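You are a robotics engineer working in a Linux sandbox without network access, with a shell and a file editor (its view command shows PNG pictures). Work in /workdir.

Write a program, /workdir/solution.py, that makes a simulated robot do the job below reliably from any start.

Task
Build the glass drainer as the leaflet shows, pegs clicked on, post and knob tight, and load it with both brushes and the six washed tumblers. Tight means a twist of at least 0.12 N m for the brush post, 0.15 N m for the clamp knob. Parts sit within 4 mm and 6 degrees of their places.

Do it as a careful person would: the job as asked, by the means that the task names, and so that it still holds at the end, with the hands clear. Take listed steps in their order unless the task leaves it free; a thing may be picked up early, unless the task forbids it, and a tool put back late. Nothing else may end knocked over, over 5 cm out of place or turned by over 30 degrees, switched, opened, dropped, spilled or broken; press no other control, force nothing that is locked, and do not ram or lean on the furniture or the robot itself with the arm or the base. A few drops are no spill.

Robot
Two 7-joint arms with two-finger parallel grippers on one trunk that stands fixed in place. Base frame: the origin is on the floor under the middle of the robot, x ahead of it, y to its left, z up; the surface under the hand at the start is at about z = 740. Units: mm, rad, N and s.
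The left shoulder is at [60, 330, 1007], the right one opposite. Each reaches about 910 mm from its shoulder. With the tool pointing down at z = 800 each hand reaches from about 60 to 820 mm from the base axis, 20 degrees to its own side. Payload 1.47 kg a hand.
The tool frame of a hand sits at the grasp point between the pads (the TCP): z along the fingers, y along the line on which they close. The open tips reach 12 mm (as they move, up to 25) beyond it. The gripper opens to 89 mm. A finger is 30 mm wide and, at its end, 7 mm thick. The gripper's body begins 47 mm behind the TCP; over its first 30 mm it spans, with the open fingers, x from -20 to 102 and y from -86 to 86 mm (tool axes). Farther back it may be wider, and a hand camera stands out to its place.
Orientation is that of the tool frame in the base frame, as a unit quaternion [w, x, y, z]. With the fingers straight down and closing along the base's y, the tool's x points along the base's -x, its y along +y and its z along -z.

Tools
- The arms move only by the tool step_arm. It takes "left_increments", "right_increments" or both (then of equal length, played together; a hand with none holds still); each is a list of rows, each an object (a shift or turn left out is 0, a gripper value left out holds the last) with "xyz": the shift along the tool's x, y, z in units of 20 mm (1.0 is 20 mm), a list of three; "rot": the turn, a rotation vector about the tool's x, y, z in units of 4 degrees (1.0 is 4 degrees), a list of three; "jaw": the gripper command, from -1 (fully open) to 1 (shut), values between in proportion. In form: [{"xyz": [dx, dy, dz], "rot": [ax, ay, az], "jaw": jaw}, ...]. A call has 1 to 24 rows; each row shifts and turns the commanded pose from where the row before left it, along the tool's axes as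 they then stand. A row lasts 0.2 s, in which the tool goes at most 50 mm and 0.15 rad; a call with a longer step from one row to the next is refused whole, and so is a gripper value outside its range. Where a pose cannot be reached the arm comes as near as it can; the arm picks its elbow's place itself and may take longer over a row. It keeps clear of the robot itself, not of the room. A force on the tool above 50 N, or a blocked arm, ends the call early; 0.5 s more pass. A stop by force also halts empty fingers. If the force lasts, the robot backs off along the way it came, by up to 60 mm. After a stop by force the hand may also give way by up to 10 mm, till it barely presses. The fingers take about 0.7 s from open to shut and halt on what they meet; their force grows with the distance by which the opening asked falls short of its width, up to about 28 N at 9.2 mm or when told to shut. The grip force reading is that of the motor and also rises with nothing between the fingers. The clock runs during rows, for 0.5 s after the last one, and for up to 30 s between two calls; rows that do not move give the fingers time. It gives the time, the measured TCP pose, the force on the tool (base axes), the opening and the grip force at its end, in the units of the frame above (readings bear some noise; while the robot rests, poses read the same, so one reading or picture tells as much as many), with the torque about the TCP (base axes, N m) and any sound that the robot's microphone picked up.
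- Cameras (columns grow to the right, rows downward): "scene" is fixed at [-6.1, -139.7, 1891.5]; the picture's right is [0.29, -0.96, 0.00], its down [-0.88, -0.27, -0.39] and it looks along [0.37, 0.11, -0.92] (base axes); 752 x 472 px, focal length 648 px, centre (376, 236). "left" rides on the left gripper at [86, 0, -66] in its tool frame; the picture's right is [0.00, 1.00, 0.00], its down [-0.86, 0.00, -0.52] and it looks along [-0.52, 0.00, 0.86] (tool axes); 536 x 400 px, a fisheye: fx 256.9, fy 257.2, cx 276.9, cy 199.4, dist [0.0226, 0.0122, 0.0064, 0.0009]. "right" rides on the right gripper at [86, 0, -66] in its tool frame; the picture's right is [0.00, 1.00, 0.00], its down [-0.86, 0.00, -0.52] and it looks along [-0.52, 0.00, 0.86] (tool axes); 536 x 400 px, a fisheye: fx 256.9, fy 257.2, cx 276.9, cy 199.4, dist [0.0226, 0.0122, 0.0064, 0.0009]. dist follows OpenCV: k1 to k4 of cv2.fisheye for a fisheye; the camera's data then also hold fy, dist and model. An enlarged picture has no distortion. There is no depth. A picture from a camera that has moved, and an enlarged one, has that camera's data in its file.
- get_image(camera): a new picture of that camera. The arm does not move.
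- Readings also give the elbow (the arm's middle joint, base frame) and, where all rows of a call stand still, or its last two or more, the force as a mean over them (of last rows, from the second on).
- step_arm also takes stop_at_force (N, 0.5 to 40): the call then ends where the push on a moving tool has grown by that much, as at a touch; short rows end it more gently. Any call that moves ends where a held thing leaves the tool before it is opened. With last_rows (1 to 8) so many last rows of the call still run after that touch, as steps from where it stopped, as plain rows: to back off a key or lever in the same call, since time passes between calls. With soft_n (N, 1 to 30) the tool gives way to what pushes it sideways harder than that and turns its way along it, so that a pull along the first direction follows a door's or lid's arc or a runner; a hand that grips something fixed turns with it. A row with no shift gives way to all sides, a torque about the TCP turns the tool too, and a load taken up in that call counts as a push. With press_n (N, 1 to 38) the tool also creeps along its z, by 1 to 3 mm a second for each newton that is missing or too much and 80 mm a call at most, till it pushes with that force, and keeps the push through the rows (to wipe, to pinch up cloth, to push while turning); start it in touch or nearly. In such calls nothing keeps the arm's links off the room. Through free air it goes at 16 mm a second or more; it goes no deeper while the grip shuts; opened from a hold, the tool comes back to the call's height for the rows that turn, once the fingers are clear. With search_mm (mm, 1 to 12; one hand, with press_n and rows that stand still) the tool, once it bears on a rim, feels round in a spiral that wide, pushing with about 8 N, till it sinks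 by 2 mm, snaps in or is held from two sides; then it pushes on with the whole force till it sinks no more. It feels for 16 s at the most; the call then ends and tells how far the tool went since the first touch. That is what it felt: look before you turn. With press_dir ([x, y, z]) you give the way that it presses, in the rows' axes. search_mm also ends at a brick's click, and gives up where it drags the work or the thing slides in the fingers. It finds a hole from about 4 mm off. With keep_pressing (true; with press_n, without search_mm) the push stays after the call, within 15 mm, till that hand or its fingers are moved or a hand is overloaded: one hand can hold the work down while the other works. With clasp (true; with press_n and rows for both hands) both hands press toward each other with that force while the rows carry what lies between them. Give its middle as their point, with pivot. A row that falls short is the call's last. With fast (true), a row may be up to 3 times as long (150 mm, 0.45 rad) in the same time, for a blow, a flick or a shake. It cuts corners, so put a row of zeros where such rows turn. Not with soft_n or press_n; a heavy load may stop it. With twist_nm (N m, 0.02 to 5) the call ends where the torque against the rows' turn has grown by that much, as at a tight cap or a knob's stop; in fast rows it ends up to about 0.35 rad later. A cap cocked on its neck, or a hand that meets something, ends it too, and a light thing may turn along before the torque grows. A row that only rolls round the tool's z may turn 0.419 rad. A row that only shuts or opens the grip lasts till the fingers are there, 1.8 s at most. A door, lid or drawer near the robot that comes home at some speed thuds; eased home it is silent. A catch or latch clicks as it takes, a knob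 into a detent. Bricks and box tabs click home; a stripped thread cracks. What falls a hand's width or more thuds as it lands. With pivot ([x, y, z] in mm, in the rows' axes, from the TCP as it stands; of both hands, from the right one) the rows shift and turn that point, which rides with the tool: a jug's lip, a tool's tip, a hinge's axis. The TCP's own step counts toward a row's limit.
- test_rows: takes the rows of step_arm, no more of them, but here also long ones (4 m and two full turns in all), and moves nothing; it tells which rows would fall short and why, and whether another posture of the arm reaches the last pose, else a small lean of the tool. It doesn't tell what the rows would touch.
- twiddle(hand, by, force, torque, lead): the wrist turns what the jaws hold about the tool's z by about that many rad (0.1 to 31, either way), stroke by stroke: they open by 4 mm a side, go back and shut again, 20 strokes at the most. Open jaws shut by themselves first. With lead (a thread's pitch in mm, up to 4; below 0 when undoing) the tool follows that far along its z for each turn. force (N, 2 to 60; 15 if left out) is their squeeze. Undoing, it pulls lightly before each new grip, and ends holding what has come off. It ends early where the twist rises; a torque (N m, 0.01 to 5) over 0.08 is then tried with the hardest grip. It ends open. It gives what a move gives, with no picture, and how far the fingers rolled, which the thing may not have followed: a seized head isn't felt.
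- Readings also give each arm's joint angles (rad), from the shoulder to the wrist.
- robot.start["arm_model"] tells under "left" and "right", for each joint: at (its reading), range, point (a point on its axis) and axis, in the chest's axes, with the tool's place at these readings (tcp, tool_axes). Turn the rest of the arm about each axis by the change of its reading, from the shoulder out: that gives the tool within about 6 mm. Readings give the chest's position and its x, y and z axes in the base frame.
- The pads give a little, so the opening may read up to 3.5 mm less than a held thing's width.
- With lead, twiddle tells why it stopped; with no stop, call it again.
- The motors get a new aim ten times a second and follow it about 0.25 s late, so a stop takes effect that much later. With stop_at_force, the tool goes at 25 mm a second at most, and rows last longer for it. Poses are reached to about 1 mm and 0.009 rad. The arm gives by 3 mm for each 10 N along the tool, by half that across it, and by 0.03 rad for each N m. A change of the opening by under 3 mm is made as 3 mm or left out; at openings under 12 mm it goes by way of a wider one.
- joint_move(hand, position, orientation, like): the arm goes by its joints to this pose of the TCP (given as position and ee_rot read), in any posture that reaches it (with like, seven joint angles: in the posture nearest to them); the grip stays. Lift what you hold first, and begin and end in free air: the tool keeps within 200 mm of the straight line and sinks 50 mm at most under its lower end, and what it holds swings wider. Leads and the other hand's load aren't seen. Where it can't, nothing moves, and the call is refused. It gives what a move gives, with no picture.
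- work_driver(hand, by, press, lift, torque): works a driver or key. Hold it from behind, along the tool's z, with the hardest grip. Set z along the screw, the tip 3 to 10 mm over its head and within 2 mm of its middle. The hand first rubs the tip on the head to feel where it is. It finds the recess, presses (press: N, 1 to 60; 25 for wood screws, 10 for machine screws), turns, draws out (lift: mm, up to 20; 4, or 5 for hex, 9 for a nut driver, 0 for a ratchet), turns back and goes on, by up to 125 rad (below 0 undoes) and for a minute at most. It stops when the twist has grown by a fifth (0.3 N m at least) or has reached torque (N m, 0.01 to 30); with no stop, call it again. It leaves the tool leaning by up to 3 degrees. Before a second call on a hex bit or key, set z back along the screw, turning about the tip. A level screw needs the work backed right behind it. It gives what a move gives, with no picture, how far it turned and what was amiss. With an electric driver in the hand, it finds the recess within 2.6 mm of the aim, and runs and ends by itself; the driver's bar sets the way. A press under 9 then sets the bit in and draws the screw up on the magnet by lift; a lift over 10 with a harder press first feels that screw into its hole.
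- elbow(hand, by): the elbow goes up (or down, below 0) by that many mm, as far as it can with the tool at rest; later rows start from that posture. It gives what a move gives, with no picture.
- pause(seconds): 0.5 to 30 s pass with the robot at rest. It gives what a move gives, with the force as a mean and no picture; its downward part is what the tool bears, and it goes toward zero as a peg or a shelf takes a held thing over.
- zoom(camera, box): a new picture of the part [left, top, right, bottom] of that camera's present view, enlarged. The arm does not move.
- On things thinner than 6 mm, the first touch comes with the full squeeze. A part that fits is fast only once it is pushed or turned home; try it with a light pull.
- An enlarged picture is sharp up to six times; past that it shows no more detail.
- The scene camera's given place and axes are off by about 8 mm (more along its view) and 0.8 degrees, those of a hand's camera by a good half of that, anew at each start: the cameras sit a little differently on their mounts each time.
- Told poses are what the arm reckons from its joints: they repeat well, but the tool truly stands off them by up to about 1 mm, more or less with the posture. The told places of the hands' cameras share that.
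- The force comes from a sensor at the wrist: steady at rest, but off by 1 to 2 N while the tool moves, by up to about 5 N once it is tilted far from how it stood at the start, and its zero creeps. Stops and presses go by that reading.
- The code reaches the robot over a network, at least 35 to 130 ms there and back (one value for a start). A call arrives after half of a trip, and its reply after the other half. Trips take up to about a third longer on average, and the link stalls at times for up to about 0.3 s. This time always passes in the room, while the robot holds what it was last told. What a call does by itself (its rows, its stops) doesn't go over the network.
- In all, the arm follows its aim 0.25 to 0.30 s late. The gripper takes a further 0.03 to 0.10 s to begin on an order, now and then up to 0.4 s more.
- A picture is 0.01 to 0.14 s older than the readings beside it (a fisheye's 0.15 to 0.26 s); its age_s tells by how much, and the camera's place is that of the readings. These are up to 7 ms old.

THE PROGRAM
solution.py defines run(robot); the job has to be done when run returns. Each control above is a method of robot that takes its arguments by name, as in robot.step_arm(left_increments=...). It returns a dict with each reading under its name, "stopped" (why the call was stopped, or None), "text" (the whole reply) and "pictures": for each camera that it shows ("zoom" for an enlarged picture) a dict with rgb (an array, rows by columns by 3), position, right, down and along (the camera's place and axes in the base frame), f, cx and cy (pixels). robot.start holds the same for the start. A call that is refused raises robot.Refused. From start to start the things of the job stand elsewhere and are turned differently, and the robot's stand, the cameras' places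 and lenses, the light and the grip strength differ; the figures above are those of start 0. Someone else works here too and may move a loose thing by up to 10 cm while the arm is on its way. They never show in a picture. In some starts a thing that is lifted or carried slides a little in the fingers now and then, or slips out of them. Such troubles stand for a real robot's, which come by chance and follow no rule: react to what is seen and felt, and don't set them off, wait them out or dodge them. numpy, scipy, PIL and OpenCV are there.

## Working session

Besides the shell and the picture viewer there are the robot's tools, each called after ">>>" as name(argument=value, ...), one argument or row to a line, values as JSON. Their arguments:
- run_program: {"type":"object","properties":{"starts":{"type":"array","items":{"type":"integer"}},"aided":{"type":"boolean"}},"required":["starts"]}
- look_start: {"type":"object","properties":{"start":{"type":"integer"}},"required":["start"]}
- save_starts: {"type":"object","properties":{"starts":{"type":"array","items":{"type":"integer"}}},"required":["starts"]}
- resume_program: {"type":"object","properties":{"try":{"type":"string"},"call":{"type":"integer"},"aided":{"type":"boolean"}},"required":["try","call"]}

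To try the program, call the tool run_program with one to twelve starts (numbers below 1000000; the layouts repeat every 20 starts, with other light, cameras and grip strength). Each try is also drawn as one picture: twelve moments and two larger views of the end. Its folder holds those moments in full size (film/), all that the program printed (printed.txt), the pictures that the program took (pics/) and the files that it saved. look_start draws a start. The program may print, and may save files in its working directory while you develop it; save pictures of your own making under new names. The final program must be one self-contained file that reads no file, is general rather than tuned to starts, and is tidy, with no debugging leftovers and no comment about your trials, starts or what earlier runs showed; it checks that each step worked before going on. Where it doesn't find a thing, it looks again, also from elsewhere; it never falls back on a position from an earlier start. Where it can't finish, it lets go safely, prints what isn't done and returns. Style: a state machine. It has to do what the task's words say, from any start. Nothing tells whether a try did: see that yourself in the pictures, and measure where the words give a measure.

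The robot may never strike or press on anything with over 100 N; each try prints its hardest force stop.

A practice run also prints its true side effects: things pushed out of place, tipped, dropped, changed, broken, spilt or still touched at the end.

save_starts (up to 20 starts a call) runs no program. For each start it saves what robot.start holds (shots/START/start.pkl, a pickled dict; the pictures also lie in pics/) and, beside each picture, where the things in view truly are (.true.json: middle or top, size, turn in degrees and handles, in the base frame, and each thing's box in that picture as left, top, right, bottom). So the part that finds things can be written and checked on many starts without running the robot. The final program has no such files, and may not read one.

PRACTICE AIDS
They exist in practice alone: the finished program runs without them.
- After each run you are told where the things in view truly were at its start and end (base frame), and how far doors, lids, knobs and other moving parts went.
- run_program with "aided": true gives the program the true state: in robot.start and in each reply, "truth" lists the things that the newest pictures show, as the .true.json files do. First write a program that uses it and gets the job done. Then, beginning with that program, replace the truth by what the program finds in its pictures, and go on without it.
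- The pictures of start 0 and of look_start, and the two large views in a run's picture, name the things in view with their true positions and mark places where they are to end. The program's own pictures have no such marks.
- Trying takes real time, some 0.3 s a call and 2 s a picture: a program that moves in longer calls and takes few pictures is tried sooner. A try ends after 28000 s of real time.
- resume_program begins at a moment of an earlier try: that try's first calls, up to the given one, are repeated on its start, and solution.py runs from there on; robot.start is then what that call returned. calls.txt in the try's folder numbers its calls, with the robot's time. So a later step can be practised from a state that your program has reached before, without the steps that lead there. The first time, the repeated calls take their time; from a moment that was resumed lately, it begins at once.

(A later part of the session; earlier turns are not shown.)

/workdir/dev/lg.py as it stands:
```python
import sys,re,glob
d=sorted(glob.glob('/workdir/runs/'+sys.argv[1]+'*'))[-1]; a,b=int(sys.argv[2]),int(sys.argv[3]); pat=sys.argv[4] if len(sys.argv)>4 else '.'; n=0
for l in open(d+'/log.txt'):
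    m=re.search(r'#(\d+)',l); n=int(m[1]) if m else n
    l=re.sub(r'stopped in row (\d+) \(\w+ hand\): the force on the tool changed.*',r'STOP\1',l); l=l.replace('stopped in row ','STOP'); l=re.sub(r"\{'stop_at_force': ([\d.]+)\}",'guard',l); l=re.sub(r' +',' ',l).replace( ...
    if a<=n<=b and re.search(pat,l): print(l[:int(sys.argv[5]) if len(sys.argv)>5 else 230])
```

```bash
cd /workdir; python dev/lg.py 023 433 620 '^==|fit|gap|plan|>>|!!' 150 | sed 's/tool-d/d/; s/mid \[[^]]*\] //' | grep -v "^== \(pick\|carry\|release\|approach\|check\|insert\)"; python dev/lg.py 023 433 452 'Mz' 100 | awk '{printf "%s ", $NF}'; cat tmp/fake20.txt
```

```text
>> 3.578
>> 0.24
== gauge_plate #451 t1290 real268 knob
 fit 0 tray pic0 e3 sup 0.97 d [-0.2 0.1 0.] rot [0. -0. -0.] at [505.6 -68. 740.1]
 fit 1 plate pic0 e10 sup 0.78 d [0.5 0.6 0.1] rot [-1.4 0. 8.1] at [500.4 -192.6 856.4]
>> the plate's holes are 7.8 mm off their places
== choose #454 t1294 real273 knob
 plan right pitch 0 [610.7 -549. 740.1] -> [447.4 -182.3 778.9] slot
 fit 2 brush pic1 e10 sup 0.97 d [-0.9 0.4 0.] rot [-0. 0. -0.2] at [609.8 -549. 740.1]
 fit 3 brush pic2 e3 sup 1.00 d [1.1 0.5 -1.6] rot [-0.2 0. 0.] at [449.5 -182. 888.4]
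 fit 4 tray pic3 e3 sup 0.99 d [0.2 -0.3 -0.2] rot [0. 0. -0.] at [505.8 -67.7 740.3]
 gap brush 5N before 2.6 after 2.5 off [1.2 0.5]
 fit 5 tray pic4 e3 sup 1.00 d [-0. -0.2 -0.] rot [0. -0. -0.] at [505.8 -67.6 740.2]
 fit 6 brush pic4 e4 sup 0.55 d [0.2 -0.3 0.] rot [0. -0. -0.] at [447.8 -181.6 779.]
== choose #473 t1327 real328 brush
 plan right pitch -15 [320.8 -414.4 740.1] -> [553.7 -202.4 779.] slot
 fit 7 brush pic5 e10 sup 0.99 d [-0.8 -0.2 0.2] rot [0. -0. 0.] at [320. -413.9 740.1]
 fit 8 brush pic6 e3 sup 0.97 d [0.9 -0.7 1.4] rot [0.2 -0.1 -0.1] at [553.8 -201.6 886.7]
 fit 9 tray pic7 e3 sup 0.99 d [-0.3 0. 0.] rot [0. 0. 0.] at [505.5 -67.5 740.2]
 gap brush 5N before 3.0 after 2.9 off [1.2 0.3]
 fit 10 tray pic8 e3 sup 0.99 d [0.4 -0.2 0.1] rot [0. -0. -0.1] at [506. -67.4 740.1]
 fit 11 brush pic8 e4 sup 0.65 d [-0.4 -0.7 -0.1] rot [-0. -0. 0.1] at [553.7 -201.5 778.9]
== choose #492 t1359 real386 brush
 plan left pitch 0 [354.7 122.2 740.1] -> [554.8 55.5 750.9] slot
 fit 12 green tumbler pic9 e10 sup 0.89 d [0.6 -0.3 0.] rot [-0. 0.1 12.9] at [355.3 122.1 740.1]
 fit 13 green tumbler pic10 e3 sup 0.87 d [-0.3 0.5 3.8] rot [-0.4 0.3 0.] at [554.5 55.5 827.8]
 fit 14 tray pic11 e3 sup 1.00 d [0.2 0. 0.1] rot [0. -0. 0.1] at [506.1 -67.5 740.]
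 gap green tumbler 5N before 1.1 after 1.1 off [-0.6 0.1]
 fit 15 tray pic12 e3 sup 1.00 d [-0.1 -0.1 0.] rot [-0. 0. 0.] at [506.1 -67.4 740.1]
 fit 16 green tumbler pic12 e4 sup 0.95 d [-1.1 -0.2 -0.2] rot [0. -0. -0.] at [554.3 56.2 750.9]
== choose #512 t1394 real450 green tumbler
 plan left pitch 0 [522.2 179.9 740.1] -> [551.1 -26.5 750.9] slot
 fit 17 green tumbler pic13 e10 sup 0.86 d [0.3 -0.2 0.] rot [0. -0. -9.3] at [522.5 180. 740.1]
 fit 18 green tumbler pic14 e3 sup 0.98 d [0.1 0.3 3.1] rot [0. 0.2 -0.] at [550.7 -26.9 830.4]
 fit 19 tray pic15 e3 sup 0.98 d [0.3 -0.2 -0.1] rot [0. -0. 0.] at [506.4 -67.6 740.2]
 gap green tumbler 5N before 1.1 after 1.0 off [0.2 -0.6]
 fit 20 tray pic16 e3 sup 0.98 d [0.4 -0.2 0.] rot [-0. 0. 0.] at [506.8 -67.8 740.2]
 fit 21 green tumbler pic16 e4 sup 0.87 d [0.2 -0.1 0.] rot [-0.2 -0. 1.2] at [552. -27. 751.]
== choose #531 t1430 real508 green tumbler
 plan left pitch 0 [656.1 176.1 740.1] -> [547.8 -108.9 751.] slot
 fit 22 green tumbler pic17 e10 sup 0.92 d [0.6 -0.5 -0.] rot [-0. -0. -12.5] at [656.8 176.6 740.1]
 fit 23 green tumbler pic18 e3 sup 0.94 d [0.1 0.3 -0.5] rot [0. -0.7 -0.] at [547.3 -108.8 833.4]
 fit 24 tray pic19 e3 sup 0.99 d [-0.7 -0.7 -0.] rot [-0. 0. -0.1] at [505.8 -68. 740.1]
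 gap green tumbler 5N before 1.7 after 1.6 off [0.8 0.9]
 fit 25 tray pic20 e3 sup 0.98 d [0.1 -0.1 -0.2] rot [-0. -0. 0.1] at [505.8 -67.9 740.3]
 fit 26 green tumbler pic20 e4 sup 0.99 d [-0. -0.3 -0.] rot [0.3 0. -1.4] at [546.6 -108.8 751.1]
== choose #551 t1468 real575 green tumbler
 plan left pitch 0 [411.8 413.6 740.1] -> [468.8 59.1 751.1] slot
 fit 27 clear tumbler pic21 e10 sup 0.73 d [0.6 0.1 -0.] rot [-0. -0. -0.1] at [412.3 413.6 740.1]
 fit 28 clear tumbler pic22 e3 sup 0.85 d [0.2 -0. 1.2] rot [0.1 2.3 0.] at [468.3 58.4 831.8]
 fit 29 tray pic23 e3 sup 1.00 d [0. -0.4 0.1] rot [-0. 0. 0.] at [506. -67.6 740.]
 gap clear tumbler 5N before 1.5 after 1.4 off [0.7 -0.3]
 fit 30 tray pic24 e3 sup 0.99 d [0.4 -0.2 0.1] rot [-0. 0. 0.] at [506.4 -67.7 740.1]
 fit 31 clear tumbler pic24 e4 sup 0.80 d [0.2 -0.5 0.] rot [0.9 -0. -5.3] at [469.9 59.7 750.9]
== choose #569 t1499 real619 clear tumbler
 plan left pitch 0 [551.9 332.8 740.1] -> [465.6 -22.6 750.9] slot
 fit 32 clear tumbler pic25 e10 sup 0.69 d [3.1 -2.2 0.] rot [0. 0. -1.8] at [555.1 335. 740.1]
 fit 33 clear tumbler pic26 e3 sup 0.90 d [-1.6 0.7 1.6] rot [-0.5 -2.8 -0.] at [463.6 -22.1 832.9]
 fit 34 tray pic27 e3 sup 0.99 d [-0.5 -0.1 0.1] rot [0. -0. 0.] at [506.2 -67.3 740.1]
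 gap clear tumbler 5N before -0.2 after -0.3 off [0.1 0.5]
 fit 35 tray pic28 e3 sup 0.94 d [0.3 0.2 -0.] rot [-0. 0. 0.] at [506.2 -67.7 740.2]
 fit 36 clear tumbler pic28 e4 sup 0.86 d [0.3 -0.8 0.] rot [0.5 -0. -2.7] at [466.2 -22.2 751.]
== choose #588 t1532 real672 clear tumbler
 plan left pitch 15 [661.3 296.2 740.1] -> [461.4 -104.5 751.] slot
 fit 37 clear tumbler pic29 e10 sup 0.41 d [-1. -0.9 -0.3] rot [0.3 -0. -1.2] at [660.2 297.1 740.1]
== relocate #591 t1537 real678 clear tumbler
>> looking for the clear tumbler again
== choose #597 t1546 real690 clear tumbler
 plan left pitch 15 [659.7 296.5 740.1] -> [461.4 -104.5 751.] slot
 fit 38 clear tumbler pic32 e10 sup 0.52 d [0.7 -0.5 0.2] rot [2.7 0. -10.] at [660.4 297. 740.1]
 fit 39 clear tumbler pic33 e3 sup 0.95 d [-0.7 0.5 0.6] rot [0.1 0.6 -0.] at [460.1 -103.9 831.3]
 fit 40 tray pic34 e3 sup 0.99 d [-0.1 -0.2 -0.1] rot [0. -0. -0.] at [506.4 -67.5 740.2]
 gap clear tumbler 5N before 0.5 after 0.5 off [-1.1 -0.1]
 fit 41 tray pic35 e3 sup 0.96 d [0.1 0. -0.2] rot [0. 0. -0.] at [506.4 -67.5 740.3]
 fit 42 clear tumbler pic35 e4 sup 0.92 d [-0.3 0.9 -0.1] rot [-0.8 0. 4.6] at [460.7 -104.5 751.1]
== choose #616 t1581 real744 clear tumbler
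== inspect #616 t1581 real744
 fit 43 tray pic36 e3 sup 0.92 d [0.2 -0.1 -0.2] rot [-0. 0. 0.1] at [506.6 -67.6 740.4]
 fit 44 brush pic36 e4 sup 0.57 d [0.2 -0.2 0.] rot [0. -0. -0.] at [448.6 -181.9 779.2]
 fit 45 brush pic36 e4 sup 0.67 d [-0.5 -0.8 -0.1] rot [-0. 0. 0.1] at [554.8 -201.8 779.2]
 fit 46 green tumbler pic36 e4 sup 0.92 d [-0.6 0.7 -0.1] rot [-0.4 0. 2.4] at [554.8 55.4 751.2]
 fit 47 green tumbler pic36 e4 sup 0.96 d [0.4 -0. 0.1] rot [0.9 -0. -5.2] at [551.9 -27.1 751.2]
 fit 48 green tumbler pic36 e4 sup 0.89 d [-0. 0.6 -0.] rot [-1.6 0. 9.4] at [547.1 -108.9 751.2]
 fit 49 clear tumbler pic36 e4 sup 0.82 d [-1.1 -0. -0.2] rot [-0.1 0. 0.6] at [469.3 60.4 751.2]
 fit 50 clear tumbler pic36 e4 sup 0.75 d [1.9 -0.4 0.3] rot [0.7 -0. -3.9] at [467. -24. 751.2]
 fit 51 clear tumbler pic36 e4 sup 0.92 d [-0.4 0.7 -0.1] rot [1.4 -0. -8.2] at [460.9 -104.4 751.2]
== finish #619 t1584 real748
>> done
0 t39 rows1223 pegR78^ pegR pegL78^ pegL pegR78^ pegR pegR78^ pegR pegR78^ pegR pegL105_ pegL78^ pegL cupR cupR posR plaR !!there is no way for the right hand!! (106, 'pegL105_ take')
1 t134 rows1332 pegR85^ pegR pegR78^ pegR pegR78^ pegR pegR78^ pegR pegR78^ pegR pegL-105_ pegL-120_ pegL-120_ pegL-120_ pegL-120_ pegL-120_ pegL-120_ pegL-120_ pegL-120_ pegL-120_ pegL-120_ pegL-120_ pegL-120_ pegL-120_ pegL-120_ pegL-120_ pegL-120_ pegL-120_ pegL-120_ pegL-120_ pegL-120_ pegL-120_ pegL-120_ pegL-120_ (64, 'pegR85^ take')
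2 t46 rows2033 pegR85^ pegR pegR78^ pegR pegR85^ pegR pegR-105_ pegR85^ pegR pegR-105_ pegR85^ pegR pegR120_ pegR78^ pegR cupR cupR posR plaL-36 knoR bruR bruL greL greL greL cleL cleL cleL (120, 'pegR85^ take')
3 t25 rows1712 pegR85^ pegL pegR78^ pegR pegR85^ pegR pegR78^ pegR pegR78^ pegR pegR120_ pegR85^ pegR cupR cupR posR plaR24 knoR bruR bruR greL greL greL15 cleL cleL cleL15 (95, 'pegR78^ take')
4 t29 rows1719 pegL85^ pegL pegR78^ pegR pegR78^ pegR pegR-120_ pegR85^ pegR pegL105_ pegL78^ pegL pegR120_ pegR85^ pegR cupR cupR posR plaR12 knoR bruR-15 bruR greL greL greL cleL cleL cleL15 (90, 'plaR12 take')
5 t32 rows1729 pegR85^ pegL pegR78^ pegR pegR85^ pegR pegR120_ pegR78^ pegR pegR-105_ pegR-120_ pegR78^ pegR pegR120_ pegR78^ pegR cupR cupR15 posR plaR knoR bruR bruR greL greL greL15 cleL cleL cleL15 (113, 'pegR85^ take')
6 t15 rows818 pegR78^ pegR pegR78^ pegR pegR78^ pegR pegR78^ pegR pegL-120_ pegL-120_ pegL78^ pegL pegL120_ !!there is no way for the left hand!! (92, 'pegL120_ take')
7 t24 rows1716 pegR78^ pegR12 pegR78^ pegR pegR78^ pegR pegR85^ pegR pegR120_ pegR78^ pegR pegR-105_ pegR78^ pegR cupR cupR posR plaR knoR bruR bruR greL greL greL cleL cleL cleL15 (113, 'pegR78^ take')
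8 t26 rows1889 pegL78^ pegL pegR85^ pegR12 pegR85^ pegR pegL78^ pegL pegR-105_ pegR78^ pegR pegR95_ pegR85^ pegR cupL15 cupR posR plaL knoL bruR bruR greL greL greL15 cleL cleL cleL15 (86, 'pegR78^ take')
9 t29 rows1864 pegL78^ pegL pegR78^ pegR pegR78^ pegR pegR-120_ pegR85^ pegR pegR-120_ pegR78^ pegR pegR120_ pegR78^ pegR cupR cupR-15 posR plaL-24 knoR bruR bruR greL greL greL cleL cleL cleL15 (94, 'pegR78^ take')
10 t23 rows718 pegR78^ pegL pegR85^ pegR pegR85^ pegR pegR78^ pegR pegR78^ pegR !!there is no way for the right hand!! (98, 'pegR78^ take')
11 t46 rows1851 pegR78^ pegL pegR78^ pegL pegR78^ pegR pegR78^ pegL pegR-120_ pegR78^ pegR pegR105_ pegR85^ pegR cupL cupR posR plaL-24 knoL bruR bruR greL greL greL cleL cleL cleL (108, 'pegR78^ take')
12 t32 rows1197 pegR78^ pegR pegR85^ pegR pegR85^ pegR pegR85^ pegR pegR120_ pegR78^ pegR pegR-120_ pegR78^ pegR cupR cupR posR plaR !!there is no way for the right hand!! (115, 'pegR85^ take')
13 t38 rows1832 pegR78^ pegR pegR78^ pegR pegR78^ pegR pegR78^ pegR pegR78^ pegR pegR120_ pegR85^ pegR cupR cupR posR plaL-24 knoR bruR bruR greL greL greL15 cleL cleL cleL15 (90, 'pegR120_ take')
14 t42 rows1337 pegR78^ pegR pegR85^ pegR pegR85^ pegR pegR85^ pegR pegR-120_ pegR78^ pegR pegR120_ pegR85^ pegR cupL cupL posR plaR12 !!there is no way for the right hand!! (102, 'pegR85^ take')
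15 t26 rows900 pegR85^ pegR pegR78^ pegR pegR120_ pegR78^ pegR pegR-120_ pegR78^ pegR pegR120_ pegR78^ pegR !!no peg is to be had!! (80, 'pegR85^ take')
16 t21 rows1087 pegR85^ pegR pegR85^ pegR pegR78^ pegR pegR78^ pegR pegR78^ pegR pegR-120_ pegR78^ pegR cupR cupR posR !!no plate is to be had!! (91, 'pegR85^ take')
17 t22 rows916 pegR78^ pegR pegR78^ pegR pegR-120_ pegR85^ pegR pegR120_ pegR78^ pegR pegR-120_ pegR78^ pegR pegL105_ !!there is no way for the left hand!! (121, 'pegL105_ take')
18 t37 rows1870 pegR85^ pegR pegR78^ pegR pegR105_ pegR85^ pegR pegR120_ pegR78^ pegR pegL120_ pegL85^ pegL pegL105_ pegL85^ pegL cupL-15 cupL-15 posL plaL-36 knoL bruL bruR greL greL greL cleL cleL cleL (72, 'pegL105_ take')
19 t32 rows1965 pegR78^ pegL pegR85^ pegL pegR85^ pegR12 pegR78^ pegL pegR-105_ pegR-105_ pegR-120_ pegR78^ pegR pegR135_ pegR85^ pegR cupR cupL15 posR plaL knoL bruR bruR15 greL greL greL cleL cleL cleL15 (93, 'pegR78^ take')
```

View /workdir/runs/023_start41/film.png

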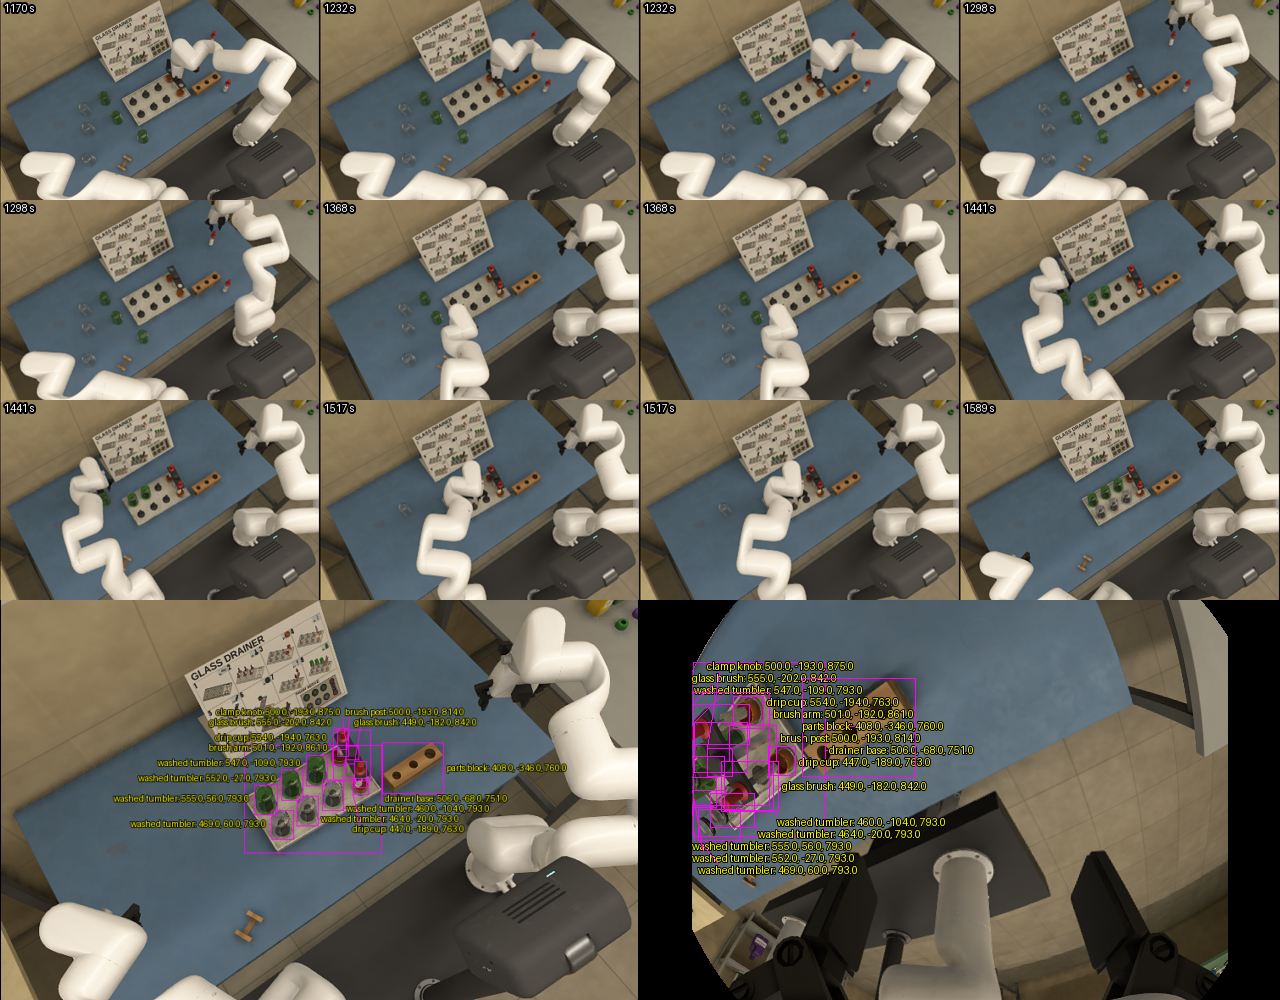

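```bash
cd /workdir; wc -l src/*.py dev/*.py; cat tmp/fake20.txt | cut -c1-260; cat dev/all20.sh; cat dev/build.sh
```

```text
   100 src/a_geometry.py
   212 src/b_motion.py
   276 src/c_vision.py
   193 src/d_parts.py
   139 src/e_finding.py
    40 src/f_calibration.py
   202 src/g_scene.py
   366 src/h_hand.py
   334 src/j_job.py
    42 dev/base0.py
    68 dev/base1.py
    17 dev/e1.py
    26 dev/e2.py
    21 dev/e3.py
    22 dev/e4.py
    26 dev/e5.py
    28 dev/e6.py
    22 dev/e7.py
     4 dev/ed.py
    47 dev/fake.py
    42 dev/geo.py
    33 dev/kin0.py
     6 dev/lg.py
    33 dev/lib.py
    26 dev/m6.py
    59 dev/m_cal.py
    18 dev/m_chk.py
    37 dev/m_fing.py
    51 dev/m_parts.py
    29 dev/m_tray.py
    17 dev/m_tray2.py
    25 dev/m_tray3.py
    87 dev/meas.py
     5 dev/q1.py
    29 dev/rec.py
    25 dev/rl.py
     3 dev/t.py
    20 dev/t1.py
    25 dev/t2.py
    21 dev/t3.py
    38 dev/t4.py
    11 dev/t5.py
    12 dev/t6.py
    13 dev/t7.py
    11 dev/t8.py
    87 dev/tail.py
     8 dev/v.py
    36 dev/x1.py
    20 dev/x2.py
    24 dev/x3.py
    20 dev/x4.py
    22 dev/xh.py
     5 dev/xk.py
  3083 total
0 t39 rows1223 pegR78^ pegR pegL78^ pegL pegR78^ pegR pegR78^ pegR pegR78^ pegR pegL105_ pegL78^ pegL cupR cupR posR plaR !!there is no way for the right hand!! (106, 'pegL105_ take')
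1 t134 rows1332 pegR85^ pegR pegR78^ pegR pegR78^ pegR pegR78^ pegR pegR78^ pegR pegL-105_ pegL-120_ pegL-120_ pegL-120_ pegL-120_ pegL-120_ pegL-120_ pegL-120_ pegL-120_ pegL-120_ pegL-120_ pegL-120_ pegL-120_ pegL-120_ pegL-120_ pegL-120_ pegL-120_ pegL-120_
2 t46 rows2033 pegR85^ pegR pegR78^ pegR pegR85^ pegR pegR-105_ pegR85^ pegR pegR-105_ pegR85^ pegR pegR120_ pegR78^ pegR cupR cupR posR plaL-36 knoR bruR bruL greL greL greL cleL cleL cleL (120, 'pegR85^ take')
3 t25 rows1712 pegR85^ pegL pegR78^ pegR pegR85^ pegR pegR78^ pegR pegR78^ pegR pegR120_ pegR85^ pegR cupR cupR posR plaR24 knoR bruR bruR greL greL greL15 cleL cleL cleL15 (95, 'pegR78^ take')
4 t29 rows1719 pegL85^ pegL pegR78^ pegR pegR78^ pegR pegR-120_ pegR85^ pegR pegL105_ pegL78^ pegL pegR120_ pegR85^ pegR cupR cupR posR plaR12 knoR bruR-15 bruR greL greL greL cleL cleL cleL15 (90, 'plaR12 take')
5 t32 rows1729 pegR85^ pegL pegR78^ pegR pegR85^ pegR pegR120_ pegR78^ pegR pegR-105_ pegR-120_ pegR78^ pegR pegR120_ pegR78^ pegR cupR cupR15 posR plaR knoR bruR bruR greL greL greL15 cleL cleL cleL15 (113, 'pegR85^ take')
6 t15 rows818 pegR78^ pegR pegR78^ pegR pegR78^ pegR pegR78^ pegR pegL-120_ pegL-120_ pegL78^ pegL pegL120_ !!there is no way for the left hand!! (92, 'pegL120_ take')
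7 t24 rows1716 pegR78^ pegR12 pegR78^ pegR pegR78^ pegR pegR85^ pegR pegR120_ pegR78^ pegR pegR-105_ pegR78^ pegR cupR cupR posR plaR knoR bruR bruR greL greL greL cleL cleL cleL15 (113, 'pegR78^ take')
8 t26 rows1889 pegL78^ pegL pegR85^ pegR12 pegR85^ pegR pegL78^ pegL pegR-105_ pegR78^ pegR pegR95_ pegR85^ pegR cupL15 cupR posR plaL knoL bruR bruR greL greL greL15 cleL cleL cleL15 (86, 'pegR78^ take')
9 t29 rows1864 pegL78^ pegL pegR78^ pegR pegR78^ pegR pegR-120_ pegR85^ pegR pegR-120_ pegR78^ pegR pegR120_ pegR78^ pegR cupR cupR-15 posR plaL-24 knoR bruR bruR greL greL greL cleL cleL cleL15 (94, 'pegR78^ take')
10 t23 rows718 pegR78^ pegL pegR85^ pegR pegR85^ pegR pegR78^ pegR pegR78^ pegR !!there is no way for the right hand!! (98, 'pegR78^ take')
11 t46 rows1851 pegR78^ pegL pegR78^ pegL pegR78^ pegR pegR78^ pegL pegR-120_ pegR78^ pegR pegR105_ pegR85^ pegR cupL cupR posR plaL-24 knoL bruR bruR greL greL greL cleL cleL cleL (108, 'pegR78^ take')
12 t32 rows1197 pegR78^ pegR pegR85^ pegR pegR85^ pegR pegR85^ pegR pegR120_ pegR78^ pegR pegR-120_ pegR78^ pegR cupR cupR posR plaR !!there is no way for the right hand!! (115, 'pegR85^ take')
13 t38 rows1832 pegR78^ pegR pegR78^ pegR pegR78^ pegR pegR78^ pegR pegR78^ pegR pegR120_ pegR85^ pegR cupR cupR posR plaL-24 knoR bruR bruR greL greL greL15 cleL cleL cleL15 (90, 'pegR120_ take')
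14 t42 rows1337 pegR78^ pegR pegR85^ pegR pegR85^ pegR pegR85^ pegR pegR-120_ pegR78^ pegR pegR120_ pegR85^ pegR cupL cupL posR plaR12 !!there is no way for the right hand!! (102, 'pegR85^ take')
15 t26 rows900 pegR85^ pegR pegR78^ pegR pegR120_ pegR78^ pegR pegR-120_ pegR78^ pegR pegR120_ pegR78^ pegR !!no peg is to be had!! (80, 'pegR85^ take')
16 t21 rows1087 pegR85^ pegR pegR85^ pegR pegR78^ pegR pegR78^ pegR pegR78^ pegR pegR-120_ pegR78^ pegR cupR cupR posR !!no plate is to be had!! (91, 'pegR85^ take')
17 t22 rows916 pegR78^ pegR pegR78^ pegR pegR-120_ pegR85^ pegR pegR120_ pegR78^ pegR pegR-120_ pegR78^ pegR pegL105_ !!there is no way for the left hand!! (121, 'pegL105_ take')
18 t37 rows1870 pegR85^ pegR pegR78^ pegR pegR105_ pegR85^ pegR pegR120_ pegR78^ pegR pegL120_ pegL85^ pegL pegL105_ pegL85^ pegL cupL-15 cupL-15 posL plaL-36 knoL bruL bruR greL greL greL cleL cleL cleL (72, 'pegL105_ take')
19 t32 rows1965 pegR78^ pegL pegR85^ pegL pegR85^ pegR12 pegR78^ pegL pegR-105_ pegR-105_ pegR-120_ pegR78^ pegR pegR135_ pegR85^ pegR cupR cupL15 posR plaL knoL bruR bruR15 greL greL greL cleL cleL cleL15 (93, 'pegR78^ take')
export OMP_NUM_THREADS=1; cd /workdir/dev; (python $1 0 1 2 3 4 5 6 7 8 9 > ../tmp/o1.txt 2>&1 & python $1 10 11 12 13 14 15 16 17 18 19 > ../tmp/o2.txt 2>&1; wait); cat ../tmp/o[12].txt
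#!/bin/bash
# build.sh [RUNDIR CALL] : solution.py with the logging tail
cd /workdir; R=None; [ -n "$1" ] && R="('$1',$2)"
ST=$(python -c "
import re;s=open('src/j_job.py').read();print(re.findall(r'def (\w+)\(self\):',s[s.index('# ---- states'):]))")
{ cat src/*.py; echo "RESUME=$R"; echo "STATES=[n for n in $ST]"; cat dev/tail.py; } > solution.py; python -c "import ast;ast.parse(open('/workdir/solution.py').read())"
```

```bash
cd /workdir; cat src/a_geometry.py src/b_motion.py
```

```text
import copy
import math
from collections import Counter
from functools import cached_property, lru_cache
from itertools import accumulate, islice

import cv2
import numpy as np
from scipy import fft, ndimage
from scipy.spatial.distance import cdist
from scipy.spatial.transform import Rotation

DEG = np.pi / 180
X, Y, Z = np.eye(3)


# --------------------------------------------------------------------------- geometry

def unit(v):
    v = np.asarray(v, float)
    return v / np.maximum(np.linalg.norm(v, axis=-1, keepdims=True), 1e-12)


def norm(v):
    return float(np.sqrt(np.vdot(v, v)))


def turn(vector):
    x, y, z = map(float, vector)
    angle = max(math.hypot(x, y, z), 1e-9)
    a, b, c = math.sin(angle) / angle, (1 - math.cos(angle)) / angle ** 2, math.cos(angle)
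    return np.array([[c + b * x * x, b * x * y - a * z, b * x * z + a * y],
                     [b * x * y + a * z, c + b * y * y, b * y * z - a * x],
                     [b * x * z - a * y, b * y * z + a * x, c + b * z * z]])


def turn_vector(matrix):
    return cv2.Rodrigues(matrix)[0][:, 0]


def cross(a, b):
    return a[..., [1, 2, 0]] * b[..., [2, 0, 1]] - a[..., [2, 0, 1]] * b[..., [1, 2, 0]]


def swing(a, b):
    """The shortest rotation vector that takes direction a to direction b."""
    axis = cross(a, b)
    if norm(axis) < 1e-9 and a @ b < 0:
        return np.pi * unit(cross(a, X if abs(a[0]) < 0.9 else Y))
    return unit(axis) * np.arctan2(norm(axis), a @ b)


def heading(angle):
    return np.array([np.cos(angle), np.sin(angle), 0.0])


def bearing(v):
    return np.arctan2(v[1], v[0])


def wrap(angle):
    return (angle + np.pi) % (2 * np.pi) - np.pi


def flat(v):
    return np.array([v[0], v[1], 0.0])


def level(v, z):
    return np.array([v[0], v[1], z])


def downward(side, pitch=0.0):
    """Tool axes with the camera on the side of that bearing; pitch swings the fingers toward the camera's side."""
    return turn(Z * side) @ np.diag([1.0, -1.0, -1.0]) @ turn(Y * pitch)


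class Pose:
    def __init__(self, p=(0, 0, 0), R=np.eye(3)):
        self.p, self.R = np.array(p, float), np.array(R, float)

    def __matmul__(self, other):
        return Pose(self.p + self.R @ other.p, self.R @ other.R)

    def __call__(self, points):
        return np.asarray(points, float) @ self.R.T + self.p

    def inverse(self):
        return Pose(-self.R.T @ self.p, self.R.T)

    def shifted(self, v):
        return Pose(self.p + v, self.R)

    def at_height(self, z):
        return Pose(level(self.p, z), self.R)

    @property
    def axis(self):
        return self.R[:, 2]


# --------------------------------------------------------------------------- arms

ROW_MM, ROW_RAD, ROWS_PER_CALL = 46.0, 0.14, 24
FULL_OPENING = 89.0


class Setback(Exception):
    """A step did not work out; the state machine looks again and retries."""


class Chain:
    """Kinematics of one arm, used to foresee what it can reach."""

    def __init__(self, model, chest):
        self.zero = np.array(model["at"])
        self.points = chest(model["point"])
        self.axes = unit(model["axis"]) @ chest.R.T
        self.tool = chest @ Pose(model["tcp"], np.array(model["tool_axes"]).T)
        self.low, self.high = np.array(model["range"]).T
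        self.roll_sense = np.sign(self.axes[6] @ self.tool.axis)
        self.twists = np.zeros((7, 4, 4))
        self.twists[:, :3, :3] = cross(np.eye(3), self.axes[:, None])
        self.twists[:, :3, 3] = cross(self.points, self.axes)

    def forward(self, joints):
        """The tool's pose, and a point and the direction of each joint's axis."""
        angles = (joints - self.zero)[:, None, None]
        steps = np.eye(4) + np.sin(angles) * self.twists + (1 - np.cos(angles)) * (self.twists @ self.twists)
        frames = np.array(list(accumulate(steps, np.matmul)))
        R, t = frames[:, :3, :3], frames[:, :3, 3]
        return Pose(t[6], R[6]) @ self.tool, np.einsum("nij,nj->ni", R, self.points) + t, np.einsum("nij,nj->ni", R, self.axes)

    def solve(self, joints, goal, rounds=6):
        """Least joint motion toward the goal; returns the joints and how far short they stay (mm)."""
        for i in range(rounds + 1):
            pose, points, axes = self.forward(joints)
            error = np.concatenate([(goal.p - pose.p) / 300, turn_vector(goal.R @ pose.R.T)])
            if i == rounds or norm(error) < 1e-3:
                break
            J = np.vstack([cross(axes, pose.p - points).T / 300, axes.T])
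            step = J.T @ np.linalg.solve(J @ J.T + 2e-4 * np.eye(6), error)
            joints = joints + step * min(1.0, 0.6 / np.abs(step).max())
        return joints, 300 * norm(error)

    def slack(self, joints):
        """How far (rad) the posture is from a joint's end and from the stretched arm."""
        return min((joints - self.low).min(), (self.high - joints).min(), joints[3] - 0.45)

    def follow(self, joints, poses):
        """The joints along a path and the least slack on it (below 0: not feasible)."""
        track, least = [], np.inf
        for pose in poses:
            joints, short = self.solve(joints, pose)
            track.append(joints)
            least = min(least, self.slack(joints) if short < 2 else -1.0)
        return track, least

    def spheres(self, joints):
        """Upper arm, forearm and wrist as centres and radii."""
        shoulder, _, elbow, _, wrist, _, flange = self.forward(joints)[1]
        centres = np.vstack([np.linspace(shoulder, elbow, 4), np.linspace(elbow, wrist, 7)[1:], (wrist + flange) / 2])
        return centres, np.r_[np.full(9, 60.0), 72, 55]


def line(start, goal, winding=0, step=ROW_MM, turn_step=ROW_RAD, ease=True):
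    """Poses along a straight move; winding adds whole turns about the tool's own axis."""
    tilt = swing(start.axis, goal.axis)
    rest = (turn(tilt) @ start.R).T @ goal.R
    roll = np.arctan2(rest[1, 0], rest[0, 0]) + 2 * np.pi * winding
    length = max(norm(goal.p - start.p) / step, np.hypot(norm(tilt), roll) / turn_step)
    weights = np.ones(max(1, int(np.ceil(length))))
    if ease and length > 0.5:
        weights = np.r_[0.4, np.ones(max(1, int(np.ceil(length - 1.1)))), 0.5, 0.2]
    return [Pose(start.p + t * (goal.p - start.p), turn(t * tilt) @ start.R @ turn(t * roll * Z))
            for t in np.cumsum(weights) / weights.sum()]


def rows_along(start, poses):
    rows = []
    for pose in poses:
        step = start.inverse() @ pose
        rows.append({"xyz": (step.p / 20).tolist(), "rot": (turn_vector(step.R) / (4 * DEG)).tolist()})
        start = pose
    return rows


def jaw_for(opening):
    return float(np.clip(1 - 2 * opening / FULL_OPENING, -1, 1))


class Link:
    """The line to the robot; keeps the newest readings and counts the snaps that were heard."""

    def __init__(self, robot):
        self.robot, self.readings, self.moved, self.snaps = robot, robot.start, True, 0

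    def call(self, name, **arguments):
        try:
            reply = getattr(self.robot, name)(**arguments)
        except self.robot.Refused as refusal:
            raise Setback(f"{name} was refused: {refusal}")
        if "left_position" in reply:
            self.readings, self.moved = reply, name != "pause"
        self.snaps += "snap" in reply["text"]
        return reply

    def settle(self):
        if self.moved:
            self.call("pause", seconds=0.7)


class Arm:
    def __init__(self, link, name):
        start = link.robot.start
        self.link, self.name = link, name
        self.side = 1 if name == "left" else -1
        self.chain = Chain(start["arm_model"][name], Pose(start["chest position"], np.array(start["chest axes"]).T))
        self.shoulder = self.chain.points[0]
        self.aim = self.pose

    def reading(self, key):
        return np.array(self.link.readings[f"{self.name}_{key}"], float)

    @property
    def pose(self):
        w, x, y, z = self.reading("ee_rot")
        return Pose(self.reading("position"), Rotation.from_quat([x, y, z, w]).as_matrix())

    @property
    def joints(self):
        return self.reading("joint angles")

    @property
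    def opening(self):
        return float(self.reading("width"))

    def posture(self, pose):
        """Elbow-up joints for a pose and their slack."""
        out = flat(pose.p - 200 * pose.axis - self.shoulder)
        roll = wrap(bearing(pose.R[:, 1]) + np.pi / 2 - bearing(out))
        seed = np.array([-self.side * bearing(out), (norm(out) - 400) / 330, 0, 1.9, 0, 1.2, self.side * roll])
        joints, short = self.chain.solve(seed, pose, rounds=14)
        joints[6] = wrap(joints[6])
        return joints, self.chain.slack(joints) if short < 2 else -short

    def route(self, start, joints, goal, **pace):
        """The straight move to the goal, wound the way the wrist can go: poses, joints and slack."""
        poses = line(start, goal, **pace)
        track, slack = self.chain.follow(joints, poses)
        if abs(track[-1][6]) > np.pi:
            poses = line(start, goal, -int(np.sign(track[-1][6] * self.chain.roll_sense)), **pace)
            track, slack = self.chain.follow(joints, poses)
        return poses, track, slack

    def play(self, poses, opening=None, still=0, **options):
        return play_together(self.link, {self: poses}, {self: opening}, still, **options)

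    def go(self, poses, opening=None):
        """Plays a path through free air."""
        reply = self.play(poses, opening)
        if ended_early(reply):
            raise Setback(f"the {self.name} arm did not get there: {reply['stopped'] or 'out of reach'}")

    def move(self, goal, opening=None, step=ROW_MM):
        self.go(line(self.aim, goal, step=step), opening)

    def feel_down(self, drop, force=4.0, step=4.0):
        """Sinks slowly until it meets something; returns how much of the way is left."""
        goal = self.aim.shifted(-drop * Z)
        self.play(line(self.aim, goal, step=step, ease=False), stop_at_force=force)
        return self.pose.p[2] - goal.p[2]

    def press_down(self, force, rows):
        self.play([], still=rows, press_n=force, press_dir=(self.aim.R.T @ -Z).tolist())

    def grip(self, opening):
        self.link.call("step_arm", **{self.name + "_increments": [{"jaw": jaw_for(opening)}]})
        return self.opening

    def unwind(self, pose):
        """Go by the joints to the elbow-up posture."""
        x, y, z, w = Rotation.from_matrix(pose.R).as_quat()
        self.link.call("joint_move", hand=self.name, position=pose.p.tolist(), orientation=[w, x, y, z],
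                       like=self.posture(pose)[0].tolist())
        self.aim = pose if norm(self.pose.p - pose.p) < 2 else self.pose


def ended_early(reply):
    return bool(reply["stopped"]) or "out of reach" in reply["text"]


def play_together(link, paths, openings=None, still=0, **options):
    """Plays the arms' paths at once; ends at the first call that is stopped or falls short."""
    count = max(len(poses) for poses in paths.values()) + still
    paths = {arm: poses + [poses[-1] if poses else arm.aim] * (count - len(poses)) for arm, poses in paths.items()}
    for first in range(0, count, ROWS_PER_CALL):
        arguments = {}
        for arm, poses in paths.items():
            part = poses[first:first + ROWS_PER_CALL]
            rows = rows_along(arm.aim, part)
            if openings and openings.get(arm) is not None:
                rows[0]["jaw"] = jaw_for(openings[arm])
            arguments[arm.name + "_increments"] = rows
        reply = link.call("step_arm", **arguments, **options)
        ended = ended_early(reply)
        for arm, poses in paths.items():
            arm.aim = arm.pose if ended or "press_n" in options else poses[first:first + ROWS_PER_CALL][-1]
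        if ended:
            break
    return reply
```

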